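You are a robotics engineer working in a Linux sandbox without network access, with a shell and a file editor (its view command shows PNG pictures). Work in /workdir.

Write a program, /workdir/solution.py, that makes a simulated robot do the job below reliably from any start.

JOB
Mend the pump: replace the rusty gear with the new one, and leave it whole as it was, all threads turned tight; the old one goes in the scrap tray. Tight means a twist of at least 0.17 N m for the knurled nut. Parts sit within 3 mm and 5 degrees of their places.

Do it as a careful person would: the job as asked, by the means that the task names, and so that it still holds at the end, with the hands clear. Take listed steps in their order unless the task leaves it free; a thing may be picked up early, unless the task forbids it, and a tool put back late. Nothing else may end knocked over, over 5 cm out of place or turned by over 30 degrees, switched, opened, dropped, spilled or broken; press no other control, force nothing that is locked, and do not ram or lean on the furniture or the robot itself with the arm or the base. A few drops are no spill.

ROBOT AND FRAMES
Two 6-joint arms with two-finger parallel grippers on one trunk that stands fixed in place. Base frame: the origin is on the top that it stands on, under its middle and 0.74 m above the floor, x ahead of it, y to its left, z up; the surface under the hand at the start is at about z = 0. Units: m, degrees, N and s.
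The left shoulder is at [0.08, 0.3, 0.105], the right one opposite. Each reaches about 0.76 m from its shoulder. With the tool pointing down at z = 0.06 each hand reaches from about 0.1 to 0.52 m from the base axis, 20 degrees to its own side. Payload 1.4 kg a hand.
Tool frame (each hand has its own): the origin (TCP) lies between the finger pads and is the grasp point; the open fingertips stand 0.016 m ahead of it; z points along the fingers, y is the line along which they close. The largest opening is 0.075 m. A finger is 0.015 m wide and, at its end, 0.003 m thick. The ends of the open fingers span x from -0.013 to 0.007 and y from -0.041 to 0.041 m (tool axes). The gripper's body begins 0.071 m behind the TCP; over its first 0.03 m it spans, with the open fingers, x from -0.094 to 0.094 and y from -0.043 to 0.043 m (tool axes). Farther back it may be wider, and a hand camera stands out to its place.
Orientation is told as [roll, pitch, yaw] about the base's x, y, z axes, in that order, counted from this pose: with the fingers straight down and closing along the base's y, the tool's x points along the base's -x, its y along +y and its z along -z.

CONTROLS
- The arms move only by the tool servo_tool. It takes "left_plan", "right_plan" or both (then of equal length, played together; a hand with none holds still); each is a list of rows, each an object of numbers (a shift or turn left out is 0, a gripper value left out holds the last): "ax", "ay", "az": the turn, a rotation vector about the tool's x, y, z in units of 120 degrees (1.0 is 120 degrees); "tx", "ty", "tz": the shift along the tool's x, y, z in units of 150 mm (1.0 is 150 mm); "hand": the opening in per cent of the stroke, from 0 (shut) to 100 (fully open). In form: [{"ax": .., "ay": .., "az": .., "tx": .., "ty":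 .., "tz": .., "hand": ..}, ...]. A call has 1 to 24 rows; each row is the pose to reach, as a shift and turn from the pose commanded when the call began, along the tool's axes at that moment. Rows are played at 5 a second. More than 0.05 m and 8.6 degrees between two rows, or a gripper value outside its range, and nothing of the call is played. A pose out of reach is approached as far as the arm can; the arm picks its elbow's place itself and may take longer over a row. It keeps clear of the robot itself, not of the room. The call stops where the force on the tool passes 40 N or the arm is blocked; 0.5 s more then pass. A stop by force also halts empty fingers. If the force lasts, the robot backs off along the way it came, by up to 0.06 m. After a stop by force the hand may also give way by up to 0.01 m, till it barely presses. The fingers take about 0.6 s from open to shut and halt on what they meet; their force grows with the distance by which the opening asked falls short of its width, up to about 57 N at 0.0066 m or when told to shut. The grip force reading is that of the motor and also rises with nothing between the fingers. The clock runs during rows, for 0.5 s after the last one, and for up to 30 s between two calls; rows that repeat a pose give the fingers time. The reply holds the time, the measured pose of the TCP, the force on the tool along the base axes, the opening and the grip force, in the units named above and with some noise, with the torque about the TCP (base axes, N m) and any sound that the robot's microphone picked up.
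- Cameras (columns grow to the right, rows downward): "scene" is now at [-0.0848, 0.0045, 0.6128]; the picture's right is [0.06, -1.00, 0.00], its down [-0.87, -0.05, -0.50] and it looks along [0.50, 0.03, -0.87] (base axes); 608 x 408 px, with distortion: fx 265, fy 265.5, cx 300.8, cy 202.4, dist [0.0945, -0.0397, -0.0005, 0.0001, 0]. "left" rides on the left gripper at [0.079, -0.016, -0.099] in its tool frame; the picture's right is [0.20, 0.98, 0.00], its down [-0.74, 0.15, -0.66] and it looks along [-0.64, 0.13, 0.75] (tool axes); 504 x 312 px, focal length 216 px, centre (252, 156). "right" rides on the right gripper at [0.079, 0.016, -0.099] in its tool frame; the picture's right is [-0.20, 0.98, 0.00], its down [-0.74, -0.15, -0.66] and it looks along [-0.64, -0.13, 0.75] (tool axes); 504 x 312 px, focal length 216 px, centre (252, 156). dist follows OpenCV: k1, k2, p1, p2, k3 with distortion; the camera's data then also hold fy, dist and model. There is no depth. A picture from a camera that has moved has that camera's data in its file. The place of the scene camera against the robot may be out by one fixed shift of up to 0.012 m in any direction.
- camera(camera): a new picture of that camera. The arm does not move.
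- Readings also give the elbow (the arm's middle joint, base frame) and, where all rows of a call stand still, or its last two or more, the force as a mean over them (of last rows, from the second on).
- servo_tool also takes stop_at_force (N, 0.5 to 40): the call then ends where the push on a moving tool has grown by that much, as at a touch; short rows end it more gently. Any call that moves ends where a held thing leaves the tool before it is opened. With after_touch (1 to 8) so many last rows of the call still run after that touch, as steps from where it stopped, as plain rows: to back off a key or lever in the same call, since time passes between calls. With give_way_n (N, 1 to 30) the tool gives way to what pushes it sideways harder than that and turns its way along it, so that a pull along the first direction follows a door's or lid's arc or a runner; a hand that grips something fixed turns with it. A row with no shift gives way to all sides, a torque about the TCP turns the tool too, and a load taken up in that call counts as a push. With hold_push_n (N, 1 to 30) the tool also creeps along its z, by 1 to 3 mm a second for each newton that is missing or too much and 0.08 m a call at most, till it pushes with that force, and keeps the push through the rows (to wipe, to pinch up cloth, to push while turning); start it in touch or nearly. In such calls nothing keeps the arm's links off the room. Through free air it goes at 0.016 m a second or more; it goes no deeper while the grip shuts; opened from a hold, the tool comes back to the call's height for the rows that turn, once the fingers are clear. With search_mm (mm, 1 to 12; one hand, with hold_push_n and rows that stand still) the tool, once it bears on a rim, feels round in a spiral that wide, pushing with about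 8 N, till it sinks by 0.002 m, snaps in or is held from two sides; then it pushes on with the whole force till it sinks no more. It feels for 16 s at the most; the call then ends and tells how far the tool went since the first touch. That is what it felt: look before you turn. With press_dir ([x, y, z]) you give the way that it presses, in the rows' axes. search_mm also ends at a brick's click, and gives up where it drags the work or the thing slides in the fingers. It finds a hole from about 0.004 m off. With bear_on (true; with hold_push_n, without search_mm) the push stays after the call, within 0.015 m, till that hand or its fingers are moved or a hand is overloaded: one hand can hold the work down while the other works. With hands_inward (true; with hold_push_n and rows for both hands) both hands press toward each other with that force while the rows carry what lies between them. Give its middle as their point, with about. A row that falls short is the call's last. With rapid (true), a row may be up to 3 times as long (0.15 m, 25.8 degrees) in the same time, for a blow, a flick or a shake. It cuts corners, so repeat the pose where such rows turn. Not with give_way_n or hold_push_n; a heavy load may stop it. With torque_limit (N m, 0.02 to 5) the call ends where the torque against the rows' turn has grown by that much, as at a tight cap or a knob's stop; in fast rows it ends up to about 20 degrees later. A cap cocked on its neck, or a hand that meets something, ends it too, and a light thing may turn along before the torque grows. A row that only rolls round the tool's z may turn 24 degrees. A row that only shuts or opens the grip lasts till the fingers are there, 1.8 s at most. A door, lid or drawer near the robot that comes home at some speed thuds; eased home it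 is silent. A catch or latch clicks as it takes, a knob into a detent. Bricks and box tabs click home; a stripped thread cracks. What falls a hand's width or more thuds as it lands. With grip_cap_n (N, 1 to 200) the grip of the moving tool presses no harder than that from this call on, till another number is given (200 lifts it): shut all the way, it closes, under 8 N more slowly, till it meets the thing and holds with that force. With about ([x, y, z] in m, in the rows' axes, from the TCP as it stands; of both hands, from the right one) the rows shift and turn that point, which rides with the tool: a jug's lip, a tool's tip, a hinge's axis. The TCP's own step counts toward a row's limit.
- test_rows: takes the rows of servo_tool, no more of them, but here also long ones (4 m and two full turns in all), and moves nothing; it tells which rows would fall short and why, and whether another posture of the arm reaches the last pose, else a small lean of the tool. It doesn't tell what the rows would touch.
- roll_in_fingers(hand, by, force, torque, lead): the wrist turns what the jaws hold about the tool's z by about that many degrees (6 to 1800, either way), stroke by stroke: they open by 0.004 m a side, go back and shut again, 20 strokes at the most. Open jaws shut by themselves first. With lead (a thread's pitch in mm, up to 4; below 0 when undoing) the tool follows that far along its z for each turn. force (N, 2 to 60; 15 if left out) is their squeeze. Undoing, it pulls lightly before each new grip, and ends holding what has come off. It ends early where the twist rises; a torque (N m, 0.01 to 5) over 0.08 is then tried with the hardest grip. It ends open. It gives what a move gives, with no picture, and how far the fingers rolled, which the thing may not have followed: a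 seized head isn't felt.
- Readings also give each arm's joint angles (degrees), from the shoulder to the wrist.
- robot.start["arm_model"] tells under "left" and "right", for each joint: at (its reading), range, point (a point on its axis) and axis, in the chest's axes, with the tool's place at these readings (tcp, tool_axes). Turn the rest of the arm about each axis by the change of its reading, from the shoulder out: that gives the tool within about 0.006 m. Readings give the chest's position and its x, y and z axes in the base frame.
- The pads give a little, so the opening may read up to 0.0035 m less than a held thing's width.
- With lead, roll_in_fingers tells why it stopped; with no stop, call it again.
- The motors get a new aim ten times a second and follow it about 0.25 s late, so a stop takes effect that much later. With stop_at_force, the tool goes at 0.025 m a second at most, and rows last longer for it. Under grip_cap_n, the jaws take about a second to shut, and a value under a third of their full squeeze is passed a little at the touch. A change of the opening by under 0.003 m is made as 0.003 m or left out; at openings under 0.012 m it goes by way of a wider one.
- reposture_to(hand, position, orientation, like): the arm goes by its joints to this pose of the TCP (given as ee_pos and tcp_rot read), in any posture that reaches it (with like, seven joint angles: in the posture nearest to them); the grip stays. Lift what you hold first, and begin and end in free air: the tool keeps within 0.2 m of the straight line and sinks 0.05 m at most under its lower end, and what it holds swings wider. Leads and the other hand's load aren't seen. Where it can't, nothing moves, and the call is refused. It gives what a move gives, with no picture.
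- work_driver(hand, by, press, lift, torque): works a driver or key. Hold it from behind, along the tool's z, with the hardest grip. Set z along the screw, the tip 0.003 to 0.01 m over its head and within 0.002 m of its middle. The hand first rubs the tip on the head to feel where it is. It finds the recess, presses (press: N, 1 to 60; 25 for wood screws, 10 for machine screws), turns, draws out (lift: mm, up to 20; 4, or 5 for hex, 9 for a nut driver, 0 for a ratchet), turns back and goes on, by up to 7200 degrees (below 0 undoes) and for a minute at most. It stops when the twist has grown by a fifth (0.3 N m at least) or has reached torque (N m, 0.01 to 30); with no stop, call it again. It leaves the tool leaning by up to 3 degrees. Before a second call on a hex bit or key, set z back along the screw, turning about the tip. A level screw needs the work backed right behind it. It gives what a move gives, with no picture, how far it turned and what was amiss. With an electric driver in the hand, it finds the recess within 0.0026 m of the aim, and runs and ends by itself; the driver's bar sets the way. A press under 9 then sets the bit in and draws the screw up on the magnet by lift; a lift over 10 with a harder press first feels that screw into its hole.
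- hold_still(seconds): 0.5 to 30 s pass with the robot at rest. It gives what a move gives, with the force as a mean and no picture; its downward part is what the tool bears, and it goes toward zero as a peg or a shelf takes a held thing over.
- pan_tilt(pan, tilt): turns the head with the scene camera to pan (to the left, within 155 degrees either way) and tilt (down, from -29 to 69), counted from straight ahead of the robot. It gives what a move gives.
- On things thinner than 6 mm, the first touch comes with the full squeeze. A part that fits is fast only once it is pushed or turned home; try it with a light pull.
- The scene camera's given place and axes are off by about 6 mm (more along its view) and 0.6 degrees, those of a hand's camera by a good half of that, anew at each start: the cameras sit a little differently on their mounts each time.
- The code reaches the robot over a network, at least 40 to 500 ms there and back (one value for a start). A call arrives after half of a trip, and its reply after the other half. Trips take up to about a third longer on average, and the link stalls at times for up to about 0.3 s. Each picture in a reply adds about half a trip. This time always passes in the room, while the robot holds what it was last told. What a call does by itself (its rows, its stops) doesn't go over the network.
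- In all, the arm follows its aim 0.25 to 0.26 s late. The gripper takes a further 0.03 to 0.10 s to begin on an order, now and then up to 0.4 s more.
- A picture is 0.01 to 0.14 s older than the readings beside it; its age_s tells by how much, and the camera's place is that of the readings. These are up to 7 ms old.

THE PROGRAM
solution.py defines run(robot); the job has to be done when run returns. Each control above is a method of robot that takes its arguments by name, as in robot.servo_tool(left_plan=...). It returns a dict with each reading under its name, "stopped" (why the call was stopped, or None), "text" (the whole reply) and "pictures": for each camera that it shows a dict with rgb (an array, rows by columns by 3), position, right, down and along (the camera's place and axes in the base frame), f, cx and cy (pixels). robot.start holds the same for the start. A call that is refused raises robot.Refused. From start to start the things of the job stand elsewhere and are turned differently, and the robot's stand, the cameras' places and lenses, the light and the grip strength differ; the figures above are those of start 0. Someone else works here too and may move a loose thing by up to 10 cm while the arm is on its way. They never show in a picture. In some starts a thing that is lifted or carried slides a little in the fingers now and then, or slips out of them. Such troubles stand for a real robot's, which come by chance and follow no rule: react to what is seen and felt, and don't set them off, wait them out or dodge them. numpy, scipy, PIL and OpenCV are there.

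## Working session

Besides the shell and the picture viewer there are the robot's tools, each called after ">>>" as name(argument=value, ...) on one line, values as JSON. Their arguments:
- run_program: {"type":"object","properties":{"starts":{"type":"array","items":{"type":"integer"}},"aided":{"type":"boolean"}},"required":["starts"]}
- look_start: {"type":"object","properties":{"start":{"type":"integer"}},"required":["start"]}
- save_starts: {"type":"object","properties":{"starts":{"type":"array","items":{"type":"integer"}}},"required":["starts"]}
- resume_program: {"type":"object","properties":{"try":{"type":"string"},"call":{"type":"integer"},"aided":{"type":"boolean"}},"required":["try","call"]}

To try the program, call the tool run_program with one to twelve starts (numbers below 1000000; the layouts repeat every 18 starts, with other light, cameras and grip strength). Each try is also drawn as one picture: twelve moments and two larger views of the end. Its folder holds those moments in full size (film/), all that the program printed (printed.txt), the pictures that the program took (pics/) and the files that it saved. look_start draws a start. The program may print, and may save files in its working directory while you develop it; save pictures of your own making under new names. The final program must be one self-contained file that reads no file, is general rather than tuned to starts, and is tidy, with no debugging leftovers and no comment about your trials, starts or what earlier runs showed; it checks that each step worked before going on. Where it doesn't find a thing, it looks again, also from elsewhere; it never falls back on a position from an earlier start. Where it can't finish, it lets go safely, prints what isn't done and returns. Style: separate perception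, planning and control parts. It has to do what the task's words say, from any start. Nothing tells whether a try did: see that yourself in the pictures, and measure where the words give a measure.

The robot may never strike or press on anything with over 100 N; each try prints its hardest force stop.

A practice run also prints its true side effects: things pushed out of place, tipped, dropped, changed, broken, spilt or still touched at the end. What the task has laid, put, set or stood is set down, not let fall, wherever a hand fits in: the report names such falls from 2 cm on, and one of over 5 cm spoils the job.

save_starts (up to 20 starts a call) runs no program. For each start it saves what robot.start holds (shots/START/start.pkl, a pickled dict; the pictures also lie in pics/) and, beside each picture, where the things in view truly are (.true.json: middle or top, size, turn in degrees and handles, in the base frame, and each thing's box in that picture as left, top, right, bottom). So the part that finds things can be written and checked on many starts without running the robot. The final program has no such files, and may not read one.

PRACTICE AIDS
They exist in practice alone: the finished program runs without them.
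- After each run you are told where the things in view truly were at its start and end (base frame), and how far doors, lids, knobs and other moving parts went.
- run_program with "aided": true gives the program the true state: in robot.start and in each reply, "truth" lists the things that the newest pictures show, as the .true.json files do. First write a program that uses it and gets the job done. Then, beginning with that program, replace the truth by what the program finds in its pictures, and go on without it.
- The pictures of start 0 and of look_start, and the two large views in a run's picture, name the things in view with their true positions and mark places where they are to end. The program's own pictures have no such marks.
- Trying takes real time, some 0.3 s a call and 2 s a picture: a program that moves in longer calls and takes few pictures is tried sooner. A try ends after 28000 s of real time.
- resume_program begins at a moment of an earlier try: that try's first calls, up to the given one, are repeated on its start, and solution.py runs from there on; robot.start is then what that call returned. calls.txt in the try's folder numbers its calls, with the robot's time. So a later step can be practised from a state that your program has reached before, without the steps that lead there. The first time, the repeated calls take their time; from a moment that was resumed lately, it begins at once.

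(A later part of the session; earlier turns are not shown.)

```bash
cd /workdir && cat src/a_math.py src/b_shapes.py src/c_models.py
```

```text
import itertools
from collections import Counter, namedtuple
from contextlib import suppress
from functools import cached_property, lru_cache, partial

import cv2
import numpy as np
from scipy.spatial.transform import Rotation

MM = 0.001
DEG = np.pi / 180
UP = np.array([0.0, 0.0, 1.0])


# ======================================================================================
# Poses (4 x 4 matrices)
# ======================================================================================

def pose(position=(0, 0, 0), rotation=None):
    T = np.eye(4)
    T[:3, 3] = position
    if rotation is not None:
        T[:3, :3] = rotation
    return T


def turn(vector):
    return cv2.Rodrigues(np.asarray(vector, float))[0]


def turn_vector(rotation):
    return Rotation.from_matrix(rotation).as_rotvec()


def spin(angle):
    """Pose that only turns about z."""
    return pose(rotation=turn([0, 0, angle]))


def inv(T):
    return pose(-T[:3, :3].T @ T[:3, 3], T[:3, :3].T)


def apply(T, points):
    return np.asarray(points, float) @ T[:3, :3].T + T[:3, 3]


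def twist_pose(twist):
    return pose(twist[:3], turn(twist[3:]))


def gap(A, B):
    """Shift and turn (in the common frame's axes) that lead from pose A to pose B."""
    return np.r_[B[:3, 3] - A[:3, 3], turn_vector(B[:3, :3] @ A[:3, :3].T)]


def moved(T, shift=(0, 0, 0), by=(0, 0, 0)):
    """The pose shifted, and turned about its own origin, in the common frame's axes."""
    return pose(T[:3, 3] + shift, turn(by) @ T[:3, :3])


def yaw_of(T):
    return np.arctan2(T[1, 0] - T[0, 1], T[0, 0] + T[1, 1])


def tilt_of(T):
    return np.arccos(np.clip(T[2, 2], -1, 1))


def level(T, height=None):
    """The pose without its tilt, and at this height if one is given."""
    return pose([*T[:2, 3], T[2, 3] if height is None else height]) @ spin(yaw_of(T))


def wrap(angle, period=2 * np.pi):
    return (angle + period / 2) % period - period / 2


def norm(vector):
    return float(np.linalg.norm(vector))


def is_near(A, B, distance, angle):
    change = gap(A, B)
    return norm(change[:3]) < distance and norm(change[3:]) < angle


def angle_between(first, second):
    return np.arccos(np.clip(first @ second, -1, 1))


def unit(vectors):
    return vectors / np.maximum(np.linalg.norm(vectors, axis=-1, keepdims=True), 1e-12)


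TOOL_DOWN = np.diag([-1.0, 1.0, -1.0])


def pointing_down(position, yaw, pitch=0.0):
    """A tool pose with the fingers down, turned about the vertical and pitched about their closing line."""
    return pose(position, turn(UP * yaw) @ TOOL_DOWN @ turn([0, pitch, 0]))


def heading(tool):
    return yaw_of(tool[:3, :3] @ TOOL_DOWN)


def backed(tool, distance):
    return tool @ pose([0, 0, -distance])


def read_pose(reply, side):
    """A hand's pose as its readings give it."""
    turned = Rotation.from_euler('xyz', reply[side + '_tcp_rot'], degrees=True).as_matrix()
    return pose(reply[side + '_ee_pos'], turned @ TOOL_DOWN)


# ======================================================================================
# Perception: shapes made of lofts, whose edges can be looked for in a picture
# ======================================================================================

def circle(radius, sides=24, centre=(0, 0), phase=0.0):
    angle = phase + np.arange(sides) * 2 * np.pi / sides
    return np.c_[np.cos(angle), np.sin(angle)] * radius + centre


def rounded(discs, steps=4):
    """Convex outline drawn round discs (x, y, radius) that are listed anticlockwise."""
    discs = np.array(discs, float)
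    step = np.roll(discs, -1, 0) - discs
    leave = np.arctan2(step[:, 1], step[:, 0]) - np.arccos(-step[:, 2] / np.hypot(step[:, 0], step[:, 1]))
    points = []
    for (x, y, radius), first, last in zip(discs, np.roll(leave, 1), leave):
        angle = first + np.linspace(0, (last - first) % (2 * np.pi), steps + 1)
        points.append(np.c_[x + radius * np.cos(angle), y + radius * np.sin(angle)])
    return np.vstack(points)


def box(half_x, half_y, centre=(0, 0)):
    return np.array([(half_x, -half_y), (half_x, half_y), (-half_x, half_y), (-half_x, -half_y)]) + centre


def toothed(teeth, flank):
    """Outline of a wheel with a tooth on +x; flank lists (radius, half width) from root to tip."""
    flank = np.array(flank, float)
    half = np.arcsin(flank[:, 1] / flank[:, 0])
    angle = (np.arange(teeth)[:, None] * 2 * np.pi / teeth + np.r_[-half, half[::-1]]).ravel()
    radius = np.tile(np.r_[flank[:, 0], flank[::-1, 0]], teeth)
    return np.c_[np.cos(angle), np.sin(angle)] * radius[:, None]


class Loft:
    """A solid between rings of corners (in mm). `show` names the edges worth looking for:
    t(op), b(ottom), s(ides). A hole only has the rim of its top; `hides` solids block the view."""

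    def __init__(self, rings, show='tbs', hides=True, hole=False, weight=1.0):
        self.rings = np.array(rings, float) * MM
        self.show, self.hides, self.hole, self.weight = show, hides and not hole, hole, weight

    def at(self, T):
        return Loft(apply(T, self.rings) / MM, self.show, self.hides, self.hole, self.weight)

    def faces(self):
        low, high = self.rings[:-1], self.rings[1:]
        sides = unit(np.cross(np.roll(high, -1, 1) - low, high - np.roll(low, -1, 1)))
        caps = [unit(np.cross(ring, np.roll(ring, -1, 0)).sum(0)) for ring in self.rings[[0, -1]]]
        return sides, -caps[0], caps[1]

    def planes(self):
        sides, bottom, top = self.faces()
        normals = np.vstack([sides.reshape(-1, 3), bottom, top])
        return np.c_[normals, -(self.rings.reshape(-1, 3) @ normals.T).max(0)]

    def edges(self):
        """Rows of: both ends, and the normals of the two faces that meet there."""
        sides, bottom, top = self.faces()
        rings, count, rows = self.rings, self.rings.shape[1], []
        for letter, ring, side, cap in (('b', rings[0], sides[0], bottom), ('t', rings[-1], sides[-1], top)):
            if letter in self.show:
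                rows.append(np.c_[ring, np.roll(ring, -1, 0), -side if self.hole else side, np.tile(cap, (count, 1))])
        if 's' in self.show:
            rows += [np.c_[rings[k], rings[k + 1], sides[k], np.roll(sides[k], 1, 0)] for k in range(len(sides))]
        return np.vstack(rows) if rows else np.zeros((0, 12))


def prism(outline, bottom, top, **options):
    return Loft([np.c_[outline, np.full(len(outline), z)] for z in (bottom, top)], **options)


def hole(outline, top, **options):
    return prism(outline, top - 1, top, show='t', hole=True, **options)


def pipe(outline, first_x, last_x, **options):
    """A prism along x with an outline in (y, z)."""
    return Loft([np.c_[np.full(len(outline), x), outline] for x in (first_x, last_x)], **options)


class Shape:
    """A rigid body: points along its edges, and the convex solids that hide what is behind them."""

    def __init__(self, lofts, spacing=1.5 * MM):
        self.lofts = lofts
        edges = [loft.edges() for loft in lofts]
        weight = np.concatenate([np.full(len(rows), loft.weight) for rows, loft in zip(edges, lofts)])
        edges = np.vstack(edges)
        run = edges[:, 3:6] - edges[:, :3]
        length = np.linalg.norm(run, axis=1)
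        counts = np.ceil(length / spacing).astype(int)
        owner = np.repeat(np.arange(len(edges)), counts)
        share = np.concatenate([(np.arange(n) + 0.5) / max(n, 1) for n in counts])
        self.points = edges[owner, :3] + run[owner] * share[:, None]
        self.steps = run[owner] / counts[owner, None]
        self.faces = edges[owner, 6:].reshape(-1, 2, 3)
        self.crease = np.einsum('ij,ij->i', self.faces[:, 0], self.faces[:, 1]) < 0.7
        self.weights = weight[owner]
        self.corners = np.vstack([loft.rings.reshape(-1, 3) for loft in lofts])
        self.bounds = self.corners.min(0), self.corners.max(0)
        self.solids = []
        for loft in lofts:
            if loft.hides:
                corners = loft.rings.reshape(-1, 3)
                middle = (corners.min(0) + corners.max(0)) / 2
                self.solids.append((loft.planes(), middle, np.linalg.norm(corners - middle, axis=1).max()))

    @cached_property
    def skin(self):
        """Points on all of its edges, for keeping clear of other bodies."""
        points = Shape([Loft(loft.rings / MM) for loft in self.lofts if not loft.hole], 4 * MM).points
        return points[np.unique(np.round(points / (3 * MM)), axis=0, return_index=True)[1]]

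    def distances(self, points):
        """About how far each point (in the shape's frame) is from its solids."""
        return np.min([(points @ planes[:, :3].T + planes[:, 3]).max(1) for planes, _, _ in self.solids], 0)

    def distance(self, points, limit):
        """About how near the points (in the shape's frame) come to its solids, `limit` at most."""
        points = points[((points > self.bounds[0] - max(limit, 0)) & (points < self.bounds[1] + max(limit, 0))).all(1)]
        if not len(points):
            return limit
        for planes, middle, radius in self.solids:
            near = points[((points - middle) ** 2).sum(1) < (radius + max(limit, 0)) ** 2]
            if len(near):
                limit = min(limit, (near @ planes[:, :3].T + planes[:, 3]).max(1).min())
        return limit

    def hides(self, eye, points, grow):
        """Which points (in the shape's frame) can't be seen from the eye, the solids grown by so much."""
        hidden = np.zeros(len(points), bool)
        rays = points - eye
        ways = unit(rays)
        for planes, middle, radius in self.solids:
            along = ways @ (middle - eye)
            near = np.flatnonzero(~hidden & (norm(middle - eye) ** 2 - along ** 2 < (radius + abs(grow)) ** 2))
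            if len(near):
                slope = rays[near] @ planes[:, :3].T
                slope[np.abs(slope) < 1e-12] = 1e-12
                crossing = (grow - planes[:, 3] - planes[:, :3] @ eye) / slope
                enter = np.where(slope < 0, crossing, 0).max(1)
                leave = np.where(slope > 0, crossing, 1).min(1)
                hidden[near] = (enter < np.minimum(leave, 1))
        return hidden


# ======================================================================================
# Perception: the things of the job (mm). A part's frame is at the middle of its underside;
# the pump's frame is on the bench under its middle, y toward the drive shaft.
# ======================================================================================

def lozenge(half_width, shoulder, shoulder_radius, end, end_radius):
    x = half_width - shoulder_radius
    return rounded([(x, -shoulder, shoulder_radius), (x, shoulder, shoulder_radius), (0, end, end_radius),
                    (-x, shoulder, shoulder_radius), (-x, -shoulder, shoulder_radius), (0, -end, end_radius)], 5)


QUADRANTS = ((1, -1), (1, 1), (-1, 1), (-1, -1))
FOOT_Y = {'left': 0.3, 'right': -0.3}
COLUMNS = np.array([(0, 0), (0.06, 0.3), (0.06, -0.3)])     # where the mast and the arms stand (m)
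STUD_Y, SHAFT_Y = 50.0, 15.0
BODY_OUTLINE = lozenge(25.1, 22.6, 19, 50.4, 13)
GEAR_OUTLINE = toothed(10, [(11.3, 2.4), (15, 2.25), (17.8, 0.85)])


def cavity_outline(radius):
    angle = np.linspace(-1, 1, 25)[:-1] * (np.pi - np.arccos(SHAFT_Y / radius))
    half = np.c_[-radius * np.sin(angle), SHAFT_Y + radius * np.cos(angle)]
    return np.vstack([half, -half])


def housing_lofts():
    return [
        prism(rounded([(57 * a, 87.2 * b, 8) for a, b in QUADRANTS]), 0, 6.8),
        *[prism(circle(5.9, 6, (52.3 * a, 82.5 * b), np.pi / 2), 6.8, 10.5, show='t') for a, b in QUADRANTS],
        prism(box(39.9, 33.8), 6.8, 14),
        *[prism(circle(3.9, 6, (33.2 * a, 26.2 * b), np.pi / 2), 14, 16.8, show='t') for a, b in QUADRANTS],
        prism(BODY_OUTLINE, 6.8, 45.7, hides=False),
        prism(BODY_OUTLINE, 6.8, 44, show=''),
        hole(cavity_outline(18.2), 45.7),
        *[prism(circle(3.5, 16, (0, y)), 45.7, 73.2) for y in (STUD_Y, -STUD_Y)],
        prism(circle(5.9, 20, (0, SHAFT_Y)), 45.7, 75.5),
        prism(circle(4.7, 20, (0, SHAFT_Y)), 75.5, 84.3, show='ts'),
        pipe(circle(9, 16, (0, 26.2)), -40.2, 38.2, show='s'),
        pipe(circle(9.05, 6, (0, 26.2)), -48, -40.2),
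        pipe(circle(9.7, 6, (0, 26.2)), 38.2, 44.7),
        pipe(circle(5, 12, (0, 26.2)), 44.7, 59.7)]


def teeth_lofts():
    return [prism(GEAR_OUTLINE, 0, 19.9, show='t', hides=False),
            prism(GEAR_OUTLINE, 0, 19.9, show='bs', hides=False, weight=0.5),
            prism(circle(11.3, 10, phase=np.pi / 10), 0, 19.9, show=''),
            *[prism(GEAR_OUTLINE[6 * k:6 * k + 6], 0, 19.9, show='') for k in range(10)]]


def gear_lofts():
    return [*teeth_lofts(), prism(circle(5.9), 19.9, 33.2)]


def plate_lofts():
    return [prism(lozenge(28.2, 24.8, 7.7, 50.2, 13.3), 0, 4.6),
            *[hole(circle(radius, 20, (0, sign * y)), 4.6)
              for radius, y in ((4.5, STUD_Y), (6.2, SHAFT_Y)) for sign in (1, -1)]]


def cover_lofts():
    return [prism(BODY_OUTLINE, 0, 9.6),
            prism(circle(11.9, 24, (0, SHAFT_Y)), 9.6, 21.5),
            prism(circle(9, 24, (0, -SHAFT_Y)), 9.6, 15.5),
            hole(circle(6, 20, (0, SHAFT_Y)), 21.5),
            *[hole(circle(4.3, 20, (0, y)), 9.6) for y in (STUD_Y, -STUD_Y)]]


def nut_lofts():
    return [prism(circle(8.7), 0, 12.4, show='bs'), prism(circle(12.95, 32), 12.4, 23.9), hole(circle(4.1, 16), 23.9)]


def knurl_lofts():
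    """Lines along the nut's head. Its ribs are so fine that there is an edge under each, however the nut is turned."""
    return [prism(circle(12.95, 4, phase=phase * DEG), 12.4, 23.9, show='s', hides=False) for phase in (0, 30, 60)]


def sprocket_lofts():
    return [prism(circle(10.65), 0, 10.2),
            hole(circle(5, 20), 10.2),
            prism(toothed(12, [(13.9, 2.6), (17.75, 0.9)]), 3, 6.9, show='t', hides=False),
            prism(circle(14.5, 12), 3, 6.6, show='')]


def rest_lofts():
    return [prism(box(80.2, 55.2), 0, 6.7), *[prism(box(76, 3.8, (0, y)), 6.7, 17) for y in (32.3, -32.3)]]


def tray_lofts():
    walls = [box(75, 1.5, (0, 58.5 * sign)) for sign in (1, -1)] + [box(1.5, 60, (73.5 * sign, 0)) for sign in (1, -1)]
    return [prism(box(75, 60), 0, 30, hides=False), hole(box(72, 57), 30), *[prism(wall, 0, 30, show='') for wall in walls]]


TRAY_FLOOR = Shape([prism(box(72, 57), 0, 4)], 20 * MM)


def leaflet_lofts():
    """The leaflet's stand; its frame is at the middle of its front foot, x toward its back."""
    return [Loft([np.c_[box(97, 211, (97, 0)), np.zeros(4)], np.c_[box(5, 211, (130, 0)), np.full(4, 265)]])]


def finger_lofts(sign):
    """A finger whose pad is at y = 0 of the tool frame; sections are (z, back x, front x, inner y, outer y)."""
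    sections = [(16, -3.6, 6.3, 0.1, 2.8), (8.65, -10, 6.7, -0.1, 3.9), (-11.15, -27.4, 7.1, 0.7, 7.1),
                (-49.3, -59.6, 8.4, 2.6, 21.7), (-65, -55, 8, 4, 25)]
    rings = []
    for z, back, front, inner, outer in sections:
        low, high = sorted((sign * inner, sign * outer))
        rings.append([(front, low, z), (front, high, z), (back, high, z), (back, low, z)])
    return [Loft([rings[k + 1], rings[k]], show=show) for k, show in enumerate(('ts', 's', 's', ''))]


def placed(lofts, T):
    return [loft.at(T) for loft in lofts]


# The gripper's body, its slide, the camera, and the room that the wrist may take up.
PALM = [prism(box(52, 68, (-41, 0)), -110, -63, show=''),
        prism(box(96, 44), -135, -100, show='', hides=False),
        prism(box(17, 35, (79, 0)), -116, -82, show='', hides=False),
        prism(circle(66, 8, (-44, 0)), -250, -140, show='', hides=False)]


@lru_cache(maxsize=64)
def gripper_shape(opening):
    return Shape([*placed(finger_lofts(-1), pose([0, -opening / 2, 0])),
                  *placed(finger_lofts(1), pose([0, opening / 2, 0])), *PALM])


def limb(first, last, radius):
    """A rough round bar between two points (all in m)."""
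    run = np.asarray(last) - first
    axis = np.cross(UP, unit(run))
    T = pose(first, turn(unit(axis) * np.arctan2(norm(axis), unit(run)[2])))
    return prism(circle(radius / MM, 8), -0.6 * radius / MM, (norm(run) + 0.6 * radius) / MM).at(T)


def robot_shape(reply, sides):
    """The robot's mast, its arms' feet, and these arms as far as their grippers, in the base frame."""
    lofts = [prism(circle(55, 8), 0, 60), limb([0, 0, 0.06], [-0.1, 0, 0.4], 0.035)]
    for y in FOOT_Y.values():
        lofts += [prism(box(38, 100, (60, y / MM)), 0, 2), prism(circle(45, 12, (60, y / MM)), 0, 130)]
    for side in sides:
        tool, elbow = read_pose(reply, side), reply[side + '_elbow']
        wrist = apply(tool, [-0.044, 0, -0.2])
        lofts += [limb([0.08, FOOT_Y[side], 0.105], elbow, 0.045), limb(elbow, wrist, 0.055),
                  limb(wrist, apply(tool, [-0.044, 0, -0.1]), 0.06), prism(box(45, 50, (-25, 0)), -70, 20).at(tool)]
    return Shape(lofts, 20 * MM)


STEEL, RUST, BRASS, BLUE = (-0.17, -0.22), (0.2, 0), (0.04, 0.42), (-0.46, -0.5)
RED, TAN, WHITE = (0.72, -0.05), (0.02, 0.14), (-0.18, -0.25)


class Thing:
    """`tint` is its (red, yellow) against the bench's wood; it looks the same after a turn by `period` degrees; it
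    counts as seen where a fit scores `good_fit`."""

    def __init__(self, name, lofts, tint, period=360, good_fit=0.33, spacing=1.5 * MM):
        self.name, self.lofts, self.period, self.good_fit = name, lofts, period * DEG, good_fit
        self.tint, self.is_steel = np.array(tint), tint == STEEL
        self.shape = Shape(lofts, spacing)
        corners = self.shape.corners
        self.half = np.abs(corners[:, :2]).max(0)
        self.radius, self.height = np.hypot(*corners[:, :2].T).max(), corners[:, 2].max()
        self.middle = np.array([0, 0, self.height / 2])
        self.place = None
        self.fallen = False         # whether it may lie otherwise than upright
        self.leads = []             # points (x, y) where it may be, before it has been seen

    def put_at(self, place):
        self.place = place if self.fallen and tilt_of(place) > 3 * DEG else level(place)

    def turned_like(self, place, other):
        """Of the poses that look the same as `place`, the one nearest to `other`."""
        yaw = yaw_of(inv(place) @ other)
        return place @ spin(yaw - wrap(yaw, self.period) if self.period else yaw)


class Pinch:
    """A way to hold a part (mm): the fingers close along its x (a round part's: any radius) or its z on a point
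    where it is `width` wide, and which then lies `depth` ahead of the TCP."""

    def __init__(self, point, axis, width, depth):
        self.point, self.axis, self.width, self.depth = np.array(point) * MM, axis, width * MM, depth * MM
        self.wide, self.snug = self.width + 15 * MM, self.width + 9 * MM       # openings with much and with little room
        self.tcp = self.point + UP * self.depth                                # for a tool that points straight down

    def fits(self, opening):
        """Whether shut fingers that stand so far apart can be holding it."""
        return max(0.4 * MM, self.width - 5.5 * MM) < opening < self.width + 2 * MM


class Part(Thing):
    """A part of the pump (mm and degrees). `seat` is its place there, which fits it again after a turn by `key`; it
    enters with its underside at the height `mouth`, in the first of its pinches, the tool best at the heading
    `approach`. Turned over about the height `waist` it looks much the same, and quite the same if `two_faced`.
    Lying any way up, it counts as found where `evidence` of its outline and its `markings` fits the pictures."""

    def __init__(self, name, lofts, tint, period, good_fit, evidence, seat, key, mouth, approach, pinches, waist,
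                 two_faced=False, markings=()):
        super().__init__(name, lofts, tint, period, good_fit)
        self.marked, self.evidence = Shape([*lofts, *markings]), evidence * MM
        self.seat, self.key, self.mouth, self.approach = pose(np.array(seat) * MM), key * DEG, mouth * MM, approach * DEG
        self.pinches = [Pinch(*values) for values in pinches]
        self.pinch = self.pinches[0]
        self.turned_over = pose(UP * 2 * waist * MM, np.diag([-1.0, 1.0, -1.0]))
        self.is_round, self.two_faced = period < 90, two_faced
        self.mounted, self.rise = True, 0.0     # whether it is on its pins, and how far above its seat if not on it
        self.last_place = None                  # where it was when it last got lost
        self.upside_down = False                # whether a two-faced part is thought to be so
        self.misses = []                        # where the fingers did not find it

    def lose(self, place):
        self.mounted, self.fallen, self.upside_down = False, True, False
        self.place, self.last_place = None, place
        if self.is_round and self.period:
            self.key = self.period

    @property
    def is_lost(self):
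        return self.fallen and self.place is None

    def mount(self, rise, tilt=0.0):
        self.mounted, self.fallen, self.place = True, False, None
        self.rise = 0.0 if rise < 2 * MM and tilt < 3.5 * DEG else max(rise, 2 * MM)


def gear(name, tint):
    pinches = [((0, 0, 27), 'x', 12, 10.5), ((0, 0, 10), 'x', 35, 7), ((0, 0, 16.6), 'z', 33.2, 7)]
    return Part(name, gear_lofts(), tint, period=36, good_fit=0.34, evidence=85, seat=(0, -SHAFT_Y, 26), key=36,
                mouth=46, approach=-36, pinches=pinches, waist=10)


def wear_plate():
    pinches = [((0, y, 2.3), 'x', 56.5, 7.5) for y in (0, 14, -14)]
    pinches += [((x, y, 2.3), 'z', 4.6, 8) for x, y in ((20, 0), (-20, 0), (0, 35), (0, -35))]
    return Part('wear plate', plate_lofts(), BRASS, period=180, good_fit=0.5, evidence=165, seat=(0, 0, 46), key=360,
                mouth=86, approach=-90, pinches=pinches, waist=2.3, two_faced=True)


def cover():
    pinches = [((0, y, 5), 'x', 50.5, 13.8) for y in (3, 14, -14)]
    pinches += [((x, y, 4.8), 'z', 9.6, 10) for x, y in ((19, 0), (-19, 0), (0, 42), (0, -42))]
    return Part('cover', cover_lofts(), BLUE, period=360, good_fit=0.45, evidence=165, seat=(0, 0, 51), key=360,
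                mouth=86, approach=-90, pinches=pinches, waist=4.8)


def nut(name, y):
    pinches = [((0, 0, 18), 'x', 25.5, 10), ((0, 0, 6), 'x', 17.4, 10), ((0, 0, 12), 'z', 23.9, 7)]
    return Part(name, nut_lofts(), STEEL, period=0, good_fit=0.48, evidence=34, seat=(0, y, 61), key=15,
                mouth=73.5, approach=60, pinches=pinches, waist=18.15, markings=knurl_lofts())


def sprocket():
    pinches = [((0, 0, 5), 'x', 34.5, 11), ((0, 0, 5.1), 'z', 10.2, 7)]
    return Part('sprocket', sprocket_lofts(), STEEL, period=30, good_fit=0.35, evidence=46, seat=(0, SHAFT_Y, 74), key=360,
                mouth=86, approach=-90, pinches=pinches, waist=5.1, two_faced=True)


SPROCKET_HUB = Pinch((0, 0, 8.6), 'x', 21.3, 14.6)      # the fingertips stand on the teeth, so they cannot slide down


class Bench:
    """What is known to stand where. A part is mounted in the pump, or has a place, or is in the hand or lost."""

    def __init__(self):
        self.old_gear, self.new_gear = gear('rusty gear', RUST), gear('new gear', STEEL)
        self.plate, self.cover, self.sprocket = wear_plate(), cover(), sprocket()
        self.nuts = [nut('first nut', STUD_Y), nut('second nut', -STUD_Y)]
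        self.parts = [self.old_gear, self.new_gear, self.plate, self.cover, *self.nuts, self.sprocket]
        self.new_gear.mounted = False
        self.shapes = {}
        self.pump = Thing('pump', self.pump_shape().lofts, BLUE)
        self.pump_mean = None       # the pump's pose over all sightings; pump.place is that of the latest
        self.drive_gear = Thing('drive gear', teeth_lofts(), STEEL, 36)
        self.tray = Thing('scrap tray', tray_lofts(), RED, 180, 0.38, 3 * MM)
        self.rest = Thing('ribbed rest', rest_lofts(), TAN, 180, 0.35, 3 * MM)
        self.leaflet = Thing('leaflet', leaflet_lofts(), WHITE, spacing=20 * MM)
        self.robot = []
        self.shunned = []           # points (x, y) where a part could not be set down

    def pump_shape(self, without=None):
        """The housing with what is mounted on it."""
        parts = [part for part in self.parts[2:] if part.mounted and part is not without]
        key = tuple(part.name for part in parts)
        if key not in self.shapes:
            self.shapes[key] = Shape(housing_lofts() + [loft for part in parts for loft in placed(part.lofts, part.seat)])
        return self.shapes[key]

    def loose_things(self, without=None):
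        return [thing for thing in (self.tray, self.rest, *(part for part in self.parts if not part.mounted))
                if thing.place is not None and thing is not without]

    def loose_parts(self, without=None):
        return [thing for thing in self.loose_things(without) if thing in self.parts]

    def supports(self, without=None):
        """(shape, pose) of everything on which a part could lie."""
        pump = [] if self.pump.place is None or without is self.pump else [(self.pump_shape(without), self.pump.place)]
        return pump + [(thing.shape, thing.place) for thing in self.loose_things(without)]

    def walls(self):
        return self.robot + ([] if self.leaflet.place is None else [(self.leaflet.shape, self.leaflet.place)])

    def bodies(self, without=None):
        """(shape, pose) of everything that is in the way."""
        return self.supports(without) + self.walls()

    def adopt(self, part, place):
        """Notes where a lost part has been found, which may be on its own pins."""
        seat = self.pump.place @ part.seat
        error = gap(seat, part.turned_like(place, seat))
        if (norm(error[:2]) < 3.5 * MM and -4 * MM < error[2] < part.mouth - part.seat[2, 3]
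                and norm(error[3:5]) < 8 * DEG and (part.is_round or abs(error[5]) < 5 * DEG)):
            part.mount(error[2], norm(error[3:5]))
        else:
            part.put_at(part.turned_like(place, part.last_place))

    def lies_on_pump(self, part):
        if part.place is None:
            return False
        x, y, z = np.abs(apply(inv(self.pump.place) @ part.place, part.shape.skin)).T / MM
        return bool(((x < 50) & (y < 90) & (z > 35)).any())

    def in_tray(self, part):
        if part.place is None or self.tray.place is None:
            return False
        middle = apply(inv(self.tray.place) @ part.place, part.middle)
        return bool((np.abs(middle) < (*(self.tray.half - 10 * MM), self.tray.height)).all())
```

```bash
cd /workdir && cat src/d_view.py src/d_z_find.py
```

```text
# ======================================================================================
# Perception: fitting shapes to a picture
# ======================================================================================

EDGE_PIXELS = 10.0      # so many pixels of an edge count as one independent measurement
FARTHEST = 60           # pixels by which a shape can be slid over the picture


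class View:
    """One picture. Poses here are in the camera's frame (x right, y down, z ahead); `place` is the camera's own."""

    def __init__(self, picture, wood=None):
        self.rgb = np.asarray(picture['rgb'])[..., :3].astype(np.float32)
        self.height, self.width = self.rgb.shape[:2]
        self.focal = np.array([picture['f'], picture.get('fy', picture['f'])])
        self.centre = np.array([picture['cx'], picture['cy']]) - 0.5
        self.dist = np.array(picture['dist'], float) if picture.get('dist') is not None else None
        axes = np.array([picture['right'], picture['down'], picture['along']], float).T
        self.place = pose(picture['position'], Rotation.from_matrix(axes).as_matrix())
        self.blockers = []
        self.maps = {}
        soft = np.log(cv2.GaussianBlur(self.rgb, (0, 0), 0.7) + 14)
        light = soft.mean(2)
        tint = cv2.GaussianBlur(np.dstack([soft[..., 0] - soft[..., 2], soft[..., 1] - light]), (0, 0), 0.5)
        self.tones = np.dstack([light, 1.3 * tint])
        soft = np.log(cv2.GaussianBlur(self.rgb, (0, 0), 1.0) + 6)
        self.colours = np.dstack([soft[..., 0] - soft[..., 1], soft[..., 1] - soft[..., 2], soft.mean(2)])
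        self.wood = self.find_wood() if wood is None else wood
        self.colours -= self.wood

    def find_wood(self):
        """The bench's colour (red, yellow, light) in this camera."""
        colours = self.colours.reshape(-1, 3)
        brown = ((colours[:, :2] > (0.08, 0.12)) & (colours[:, :2] < (0.4, 0.55))).all(1)
        return np.median(colours[brown], 0) if brown.any() else np.float32([0.18, 0.29, 4.4])

    def project(self, points):
        flat = points[..., :2] / np.maximum(points[..., 2:], 1e-3)
        if self.dist is not None:
            r2 = np.minimum((flat ** 2).sum(-1, keepdims=True), 2.5)
            flat = flat * (1 + r2 * (self.dist[0] + r2 * (self.dist[1] + r2 * self.dist[4])))
        return flat * self.focal + self.centre

    def rays(self, pixels):
        wanted = (np.asarray(pixels, float) - self.centre) / self.focal
        flat = wanted
        for _ in range(0 if self.dist is None else 8):
            r2 = np.minimum((flat ** 2).sum(-1, keepdims=True), 2.5)
            flat = wanted / (1 + r2 * (self.dist[0] + r2 * (self.dist[1] + r2 * self.dist[4])))
        return np.concatenate([flat, np.ones_like(flat[..., :1])], -1)

    def inside(self, pixels, border=3):
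        return ((pixels >= border) & (pixels <= np.array([self.width, self.height]) - 1 - border)).all(-1)

    def sample(self, image, pixels):
        pixels = np.asarray(pixels, np.float32)
        grid = pixels.reshape(len(pixels), -1, 2)
        values = cv2.remap(image, grid, None, cv2.INTER_LINEAR, borderMode=cv2.BORDER_REPLICATE)
        return values.reshape(pixels.shape[:-1] + image.shape[2:])

    def hidden(self, points, bodies, grow):
        result = np.zeros(len(points), bool)
        for shape, T in bodies:
            back = inv(T)
            result |= shape.hides(back[:3, 3], apply(back, points), grow)
        return result

    def visible(self, shape, T, others=(), blockers=True):
        """Indices of the shape's edge points that show in the picture."""
        eye = inv(T)[:3, 3]
        front = np.einsum('ikj,ij->ik', shape.faces, eye - shape.points) > 0
        index = np.flatnonzero((front[:, 0] != front[:, 1]) | (shape.crease & front[:, 0]))
        points = apply(T, shape.points[index])
        keep = (points[:, 2] > 0.02) & self.inside(self.project(points))
        index, points = index[keep], points[keep]
        hidden = self.hidden(points, [(shape, T), *others], -0.25 * MM)
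        if blockers:
            hidden |= self.hidden(points, self.blockers, 1.0 * MM)
        return index[~hidden]

    def outline(self, shape, T, index):
        """Points, pixels, edge normals in the picture and weights (edge length in pixels)."""
        points = apply(T, shape.points[index])
        pixels = self.project(points)
        run = self.project(points + shape.steps[index] @ T[:3, :3].T) - pixels
        length = np.maximum(np.hypot(*run.T), 1e-6)
        normals = np.c_[run[:, 1], -run[:, 0]] / length[:, None]
        return points, pixels, normals, np.minimum(length, 3) * shape.weights[index]

    def edge_peaks(self, pixels, normals, reach):
        """Along each normal: offsets (px) and strengths (0 to 1) of the changes of tone."""
        offsets = np.arange(-reach - 2, reach + 3, dtype=float)
        line = pixels[:, None] + offsets[None, :, None] * normals[:, None]
        along = np.c_[-normals[:, 1], normals[:, 0]][:, None] * 0.8
        before, after = self.sample(self.tones, line - along), self.sample(self.tones, line + along)
        tones = (before + after) / 2
        across = np.linalg.norm(tones[:, 2:] - tones[:, :-2], axis=2) / 2
        lengthwise = np.linalg.norm(after - before, axis=2)[:, 2:-2] / 1.6
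        low, mid, high = across[:, :-2], across[:, 1:-1], across[:, 2:]
        peak = (mid >= low) & (mid > high)
        shift = np.where(peak, 0.5 * (low - high) / np.minimum(low - 2 * mid + high, -1e-9), 0)
        square = mid ** 2 / (mid ** 2 + lengthwise ** 2 + 1e-9)
        return offsets[2:-2] + shift, peak * mid ** 2 / (mid ** 2 + 0.04 ** 2) * square ** 3

    def match(self, pixels, normals, spread):
        """The likeliest edge near each point: its offset along the normal, and the trust in it."""
        offsets, strength = self.edge_peaks(pixels, normals, int(np.ceil(2.2 * spread)))
        belief = strength * np.exp(-0.5 * (offsets / spread) ** 2)
        best = belief.argmax(1)
        rows = np.arange(len(best))
        return offsets[rows, best], belief[rows, best]

    def slopes(self, points, pixels, normals, frame):
        """How far each point moves along its normal for a shift and turn of the body in `frame`."""
        flat = points[:, :2] / points[:, 2:]
        scaled = normals * self.focal
        pull = np.c_[scaled, -(scaled * flat).sum(1)] / points[:, 2:]
        return np.c_[pull @ frame[:3, :3], np.cross(points - frame[:3, 3], pull) @ frame[:3, :3]]

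    @cached_property
    def gradients(self):
        """The products xx, yy and xy of the tones' slopes."""
        dx = cv2.Sobel(self.tones, -1, 1, 0, scale=0.125)
        dy = cv2.Sobel(self.tones, -1, 0, 1, scale=0.125)
        return (dx * dx).sum(2), (dy * dy).sum(2), (dx * dy).sum(2)

    @cached_property
    def grain(self):
        """Like the gradients, but all clear edges count alike."""
        xx, yy, xy = self.gradients
        return cv2.GaussianBlur(np.dstack([xx, yy, xy]) / (xx + yy + 0.06 ** 2)[..., None], (0, 0), 1.2)

    def edge_maps(self, blur):
        """Edge strength for each of eight directions, spread out by so many pixels, with a blank border."""
        if blur not in self.maps:
            xx, yy, xy = self.gradients
            energy = xx + yy + 1e-9
            maps = []
            for angle in np.arange(8) * np.pi / 8:
                c, s = np.cos(angle), np.sin(angle)
                share = (c * c * xx + 2 * c * s * xy + s * s * yy) / energy
                strength = (share ** 6 * energy / (energy + 0.05 ** 2)).astype(np.float32)
                maps.append(cv2.GaussianBlur(strength, (0, 0), blur))
            maps = np.array(maps)
            self.maps[blur] = np.pad(maps - 0.6 * maps.mean(0), ((0, 0), (FARTHEST, FARTHEST), (FARTHEST, FARTHEST)))
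        return self.maps[blur]

    def sweep(self, shape, T, reach, others=(), blur=1.2, count=3, blockers=True):
        """Slides the shape over the picture by up to `reach` pixels; returns the best (score, pixel shift)."""
        index = self.visible(shape, T, others, blockers)
        if len(index) < 8:
            return []
        _, pixels, normals, weights = self.outline(shape, T, index[::1 + len(index) // 400])
        kind = np.round(np.arctan2(normals[:, 1], normals[:, 0]) / (np.pi / 8)).astype(int) % 8
        reach = min(reach, FARTHEST)
        maps, size = self.edge_maps(blur)[:, FARTHEST - reach:, FARTHEST - reach:], 2 * reach + 1
        total = np.zeros((size, size), np.float32)
        weights = weights * np.sqrt(len(index) / len(weights) / weights.sum())
        for (u, v), k, weight in zip(np.round(pixels).astype(int).tolist(), kind.tolist(), weights.tolist()):
            total += weight * maps[k, v:v + size, u:u + size]
        rows, columns = np.nonzero(total >= cv2.dilate(total, np.ones((7, 7), np.uint8)))
        order = np.argsort(-total[rows, columns])[:count]
        return [(float(total[rows[k], columns[k]]), np.array([columns[k], rows[k]]) - reach) for k in order]

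    def score(self, shape, T, index):
        """The share of the shape's visible outline that has an edge under it."""
        if len(index) < 8:
            return 0.0
        _, pixels, normals, weights = self.outline(shape, T, index)
        return float(self.match(pixels, normals, 0.8)[1] @ weights / weights.sum())

    def silhouette(self, bodies):
        """1 for the pixels that show these bodies."""
        mask = np.zeros((self.height, self.width), np.uint8)
        for shape, T in bodies:
            for loft in shape.lofts:
                corners = apply(T, loft.rings.reshape(-1, 3))
                if loft.hides and corners[:, 2].min() > 5 * MM:
                    cv2.fillConvexPoly(mask, cv2.convexHull(np.round(self.project(corners)).astype(np.int32)), 1)
        return mask

    def tint_of(self, shape, T):
        """The (red, yellow) that shows inside the shape's outline; None if it is hidden."""
        mask = cv2.erode(self.silhouette([(shape, T)]) & (1 - self.silhouette(self.blockers)), np.ones((3, 3)))
        return np.median(self.colours[mask > 0], 0)[:2] if mask.sum() > 20 else None

    def pull(self, shape, T, index, frame, spread):
        """Normal equations for the shift and turn in `frame` that brings the shape's points onto edges."""
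        if len(index) < 8:
            return np.zeros((6, 6)), np.zeros(6)
        points, pixels, normals, weights = self.outline(shape, T, index)
        offsets, trust = self.match(pixels, normals, spread)
        slopes = self.slopes(points, pixels, normals, frame)
        weighted = slopes.T * (trust * weights / (EDGE_PIXELS * spread ** 2))
        return weighted @ slopes, weighted @ offsets

    def fit(self, shape, expected, frame, doubt, others=(), start=None, spreads=(2.5, 1.5, 1.0, 0.7), blockers=True):
        """Moves the shape onto the picture's edges. `doubt` is how far it may be from `expected`
        (shifts along, and turns about, the axes of `frame`). Returns its pose and score."""
        T = expected if start is None else start
        change = inv(frame) @ T @ inv(expected) @ frame
        twist = np.r_[change[:3, 3], turn_vector(change[:3, :3])]
        index = []
        for stage, spread in enumerate(spreads):
            if stage % 2 == 0:
                index = self.visible(shape, T, others, blockers)
            for _ in range(3):
                stiffness, force = self.pull(shape, T, index, pose(apply(frame, twist[:3]), frame[:3, :3]), spread)
                twist = twist + np.linalg.solve(stiffness + np.diag(doubt ** -2.0), force - twist / doubt ** 2)
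                T = frame @ twist_pose(twist) @ inv(frame) @ expected
        return T, self.score(shape, T, index)

    def search(self, shape, guesses, reach, fitter, others=(), blur=1.5, tries=3, blockers=True):
        """Sweeps each guessed pose over the picture and refines the best hits with fitter(T, pixel shift)."""
        hits = [(score, k, shift) for k, T in enumerate(guesses)
                for score, shift in self.sweep(shape, T, reach, others, blur, 2, blockers)]
        hits.sort(key=lambda hit: -hit[0])
        fits = [fitter(guesses[k], shift) for _, k, shift in hits[:tries]]
        return max(fits, key=lambda fit: fit[1], default=(guesses[0], 0.0))

    def swung(self, T, shift, anchor=(0, 0, 0)):
        """The pose swung round the camera so that its anchor point moves by `shift` pixels."""
        point = apply(T, anchor)
        return pose(rotation=turn(np.cross(unit(point), unit(self.rays(self.project(point) + shift))))) @ T

    def slid(self, T, shift, normal, anchor=(0, 0, 0)):
        """The pose slid in a plane so that its anchor point moves by `shift` pixels."""
        point = apply(T, anchor)
        ray = self.rays(self.project(point) + shift)
        return moved(T, ray * (point @ normal) / (ray @ normal) - point)


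# ======================================================================================
# Perception: finding things on the bench. Poses here are in the base frame.
# ======================================================================================

CELL = 3 * MM
GRID = np.dstack(np.meshgrid(np.arange(0.08, 0.62, CELL), np.arange(-0.45, 0.56, CELL), indexing='ij'))


def in_camera(view, bodies):
    back = inv(view.place)
    return [(shape, back @ T) for shape, T in bodies]


def from_above(view, height, bodies=()):
    """The pixels of a level grid at this height, and which of them show neither a known body nor the robot."""
    points = apply(inv(view.place), np.dstack([GRID, np.full(GRID.shape[:2], height)]))
    pixels = view.project(points)
    shown = (points[..., 2] > 0.05) & view.inside(pixels)
    on_bench = points[shown] * view.place[2, 3] / (view.place[2, 3] - height)
    shown[shown] = ~view.hidden(on_bench, view.blockers + in_camera(view, bodies), 3 * MM)
    return pixels, shown


def likeness(colours, tint):
    """From 0 to 1: how well these colours (red, yellow, light) show the tint."""
    along = colours[..., :2] @ tint / norm(tint) ** 2
    aside = np.linalg.norm(colours[..., :2] - along[..., None] * tint, axis=-1)
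    return np.clip(1.6 * along - 0.5, 0, 1) * np.exp(-(aside / (0.06 + 0.3 * norm(tint))) ** 2)


def hints(view, thing, bodies=(), count=4):
    """Places (x, y) where a patch of the thing's size stands out, the likeliest first: by its tint, or, as steel
    mirrors the colours round it, by edges that run all ways."""
    pixels, shown = from_above(view, 0.6 * thing.height, bodies)
    size = np.sqrt(thing.half.prod()) / CELL

    def mean(values, spread, floor):
        share = cv2.GaussianBlur(shown.astype(float), (0, 0), spread)
        return cv2.GaussianBlur(values * shown, (0, 0), spread) / np.maximum(share, floor)

    if thing.is_steel:
        xx, yy, xy = (mean(values, 0.8 * size, 0.7) for values in view.sample(view.grain, pixels).transpose(2, 0, 1))
        response = 2 * ((xx + yy) / 2 - np.hypot((xx - yy) / 2, xy))
    else:
        tinted = likeness(view.sample(view.colours, pixels), thing.tint)
        response = mean(tinted, 0.5 * size, 0.7) - 1.3 * mean(tinted, 1.5 * size, 0.3)
    peaks = (response >= cv2.dilate(response, np.ones((9, 9)))) & (response > 0.08)
    return GRID[peaks][np.argsort(-response[peaks])[:count]]


def locate(view, thing, guesses, bodies=(), reach=15 * MM, loose=2 * MM, tries=3):
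    """Fits a thing that stands near one of the guessed poses, its height out by `loose`. Returns pose and score."""
    back, others = inv(view.place), in_camera(view, bodies)
    doubt = np.r_[6 * MM, 6 * MM, loose, 0.4 * DEG, 0.4 * DEG, 7 * DEG]

    def fitter(T, shift):
        T = view.slid(T, shift, back[:3, 2], thing.middle)
        return view.fit(thing.shape, T, pose(T[:3, 3], back[:3, :3]), doubt, others)

    pixels = int(reach * view.focal[0] / norm(guesses[0][:3, 3] - view.place[:3, 3])) + 2
    T, score = view.search(thing.shape, [back @ T for T in guesses], pixels, fitter, others, tries=tries)
    return view.place @ T, score


def every_yaw(thing, T):
    count = max(1, round(thing.period / min(10 * DEG, 4 * MM / thing.radius + 5 * DEG)))
    return [moved(T, by=UP * thing.period * k / count) for k in range(count)]


def discover(view, thing, bodies=(), heights=(0.0,), count=4):
    """Every (pose, score) at which the thing might stand in this picture, the best first."""
    found = []
    for x, y in hints(view, thing, bodies, count):
        guesses = [T for z in heights for T in every_yaw(thing, pose([x, y, z]))]
        found.append(locate(view, thing, guesses, bodies, 10 * MM + 0.3 * thing.radius))
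    return sorted(found, key=lambda fit: -fit[1])


def find_upright(view, thing, bench):
    """Pose and score of a loose thing that stands upright: near its known place, or else anywhere in the picture."""
    bodies, found = bench.bodies(thing), [(None, 0.0)]
    if thing.place is not None:
        shares = (-0.33, 0, 0.33) if 0 < thing.period < 90 * DEG else (0,)
        found = [locate(view, thing, [thing.place @ spin(share * thing.period) for share in shares], bodies, 18 * MM)]
    if found[0][1] < thing.good_fit + 0.05:
        heights = (0.0, bench.rest.height) if thing in (bench.plate, bench.cover) else (0.0,)
        others = [other.place[:2, 3] for other in bench.loose_parts(thing)]
        fits = discover(view, thing, [body for body in bodies if body[0] is not bench.rest.shape], heights)
        found += [fit for fit in fits if all(norm(fit[0][:2, 3] - other) > 15 * MM for other in others)]
    return max(found, key=lambda fit: fit[1])


def find_leaflet(views):
    """The pose of the leaflet's foot: a long line with wood before it and white paper behind. None without one."""
    pale, wood = np.zeros((2, *GRID.shape[:2]), np.float32)
    for view in views:
        pixels, shown = from_above(view, 0.0)
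        colours = view.sample(view.colours, pixels)
        pale[shown & (colours[..., 2] > 0.25) & (colours[..., 1] < -0.08)] = 1
        wood[shown & (np.abs(colours[..., :2]) < 0.1).all(2)] = 1
    best, place = 0.3, None
    for yaw in np.arange(-40, 41, 2) * DEG:
        strip = np.zeros((2, 151, 151), np.float32)
        for layer, (first, last) in zip(strip, ((0.5, 4.5), (-4.5, -0.5))):
            corners = box((last - first) / 2, 70, ((last + first) / 2, 0)) @ spin(yaw)[:2, :2].T + 75
            cv2.fillConvexPoly(layer, np.round(corners[:, ::-1]).astype(np.int32), 1.0)
        behind, before = (cv2.filter2D(image, -1, layer / layer.sum(), borderType=cv2.BORDER_CONSTANT)
                          for image, layer in zip((pale - 0.5 * wood, wood), strip))
        response = behind * np.minimum(before + 0.3, 1)
        if response.max() > best:
            best = response.max()
            place = pose([*GRID.reshape(-1, 2)[response.argmax()], 0]) @ spin(yaw) @ pose([-CELL, 0, 0])
    return place


def find_mount(view, tool, opening):
    """The camera's true pose on the tool, from where the fingers show."""
    gripper, told = gripper_shape(opening), inv(view.place) @ tool
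    doubt = np.r_[[4 * MM] * 3, [0.3 * DEG] * 3]

    def fitter(T, shift):
        return view.fit(gripper, told, np.eye(4), doubt, start=view.slid(T, shift, UP), spreads=(3, 2, 1.5, 1, 0.7))

    T, score = view.search(gripper, [moved(told, (0, 0, z * MM)) for z in (-5, 0, 5)], 18, fitter)
    log('mount', score, mmdeg(gap(told, T)))  #dev
    return inv(T if score > 0.35 else told)


def fit_afresh(view, shape, expected, others=()):
    """Pose (in the camera) and score of a large body, while the camera's own pose is still rough."""
    told = inv(view.place) @ expected
    doubt = np.r_[[12 * MM] * 3, [4 * DEG] * 3]

    def fitter(T, shift):
        start = view.swung(T, shift, (0, 0, 0.04))
        return view.fit(shape, told, np.eye(4), doubt, others, start, spreads=(4, 3, 2, 1.5, 1, 0.7))

    guesses = [spin(roll * DEG) @ moved(told, told[:3, 3] * far) for roll in (-6, -2, 2, 6) for far in (-0.05, 0.05)]
    return view.search(shape, guesses, 55, fitter, others, blur=2.0, tries=4)


def fit_in_hand(view, part, hold):
    """Pose in the tool frame and score of a part that is thought to be held so; it may have slid."""
    expected = view.tool @ hold
    T, score = view.fit(part.shape, expected, view.tool, np.r_[1.5 * MM, 0.4 * MM, 0.8 * MM, 0.6 * DEG, 1.5 * DEG, 4 * DEG])
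    doubt = np.r_[3 * MM, 0.5 * MM, 4 * MM, 0.8 * DEG, 6 * DEG, 8 * DEG]

    def fitter(guess, shift):
        start = view.slid(guess, shift, view.tool[:3, 0], part.middle)
        return view.fit(part.shape, expected, view.tool, doubt, start=start)

    guesses = [view.tool @ pose(rotation=turn([0, pitch * DEG, 0])) @ hold @ spin(share * part.period)
               for pitch in (-12, -6, 0, 6, 12) for share in ((-0.33, 0, 0.33) if part.is_round and part.period else (0,))]
    slid, better = view.search(part.shape, guesses, 10, fitter)
    log('   in hand', part.name, score, mmdeg(gap(hold, inv(view.tool) @ T)), better, mmdeg(gap(hold, inv(view.tool) @ slid)))  #dev
    return (inv(view.tool) @ slid, better) if better > score + 0.12 else (inv(view.tool) @ T, score)


def rise_on_pump(view, part, bench):
    """How far above its seat a part sits on its pins, how it is tilted there, and the fit's score."""
    others, seat = in_camera(view, [(bench.pump_shape(part), bench.pump.place)]), inv(view.place) @ bench.pump.place @ part.seat
    seats = every_yaw(part, np.eye(4)) if part.is_round else [np.eye(4)]
    rises = np.arange(-1 * MM, part.mouth - part.seat[2, 3], 0.8 * MM)
    poses = [seat @ pose(UP * rise) @ turned for rise in rises for turned in seats]
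    T = max(poses, key=lambda T: view.score(part.shape, T, view.visible(part.shape, T, others)))
    doubt = np.r_[0.25 * MM, 0.25 * MM, 2 * MM, 1 * DEG, 1 * DEG, 3 * DEG]
    T, score = view.fit(part.shape, T, T, doubt, others, spreads=(1.5, 1.0, 0.7))
    return (inv(seat) @ T)[2, 3], tilt_of(inv(seat) @ T), score


def drive_gear_yaw(view, bench):
    """How the drive gear is turned in the open pump, and the fit's score."""
    gear, pump = bench.drive_gear, inv(view.place) @ bench.pump.place
    others, doubt = [(bench.pump_shape(), pump)], np.r_[[0.3 * MM] * 3, 0.3 * DEG, 0.3 * DEG, 6 * DEG]
    guesses = [pump @ T for T in every_yaw(gear, pose([0, SHAFT_Y * MM, bench.new_gear.seat[2, 3]]))]
    T, score = max((view.fit(gear.shape, T, T, doubt, others) for T in guesses), key=lambda fit: fit[1])
    return yaw_of(inv(pump) @ T), score
```

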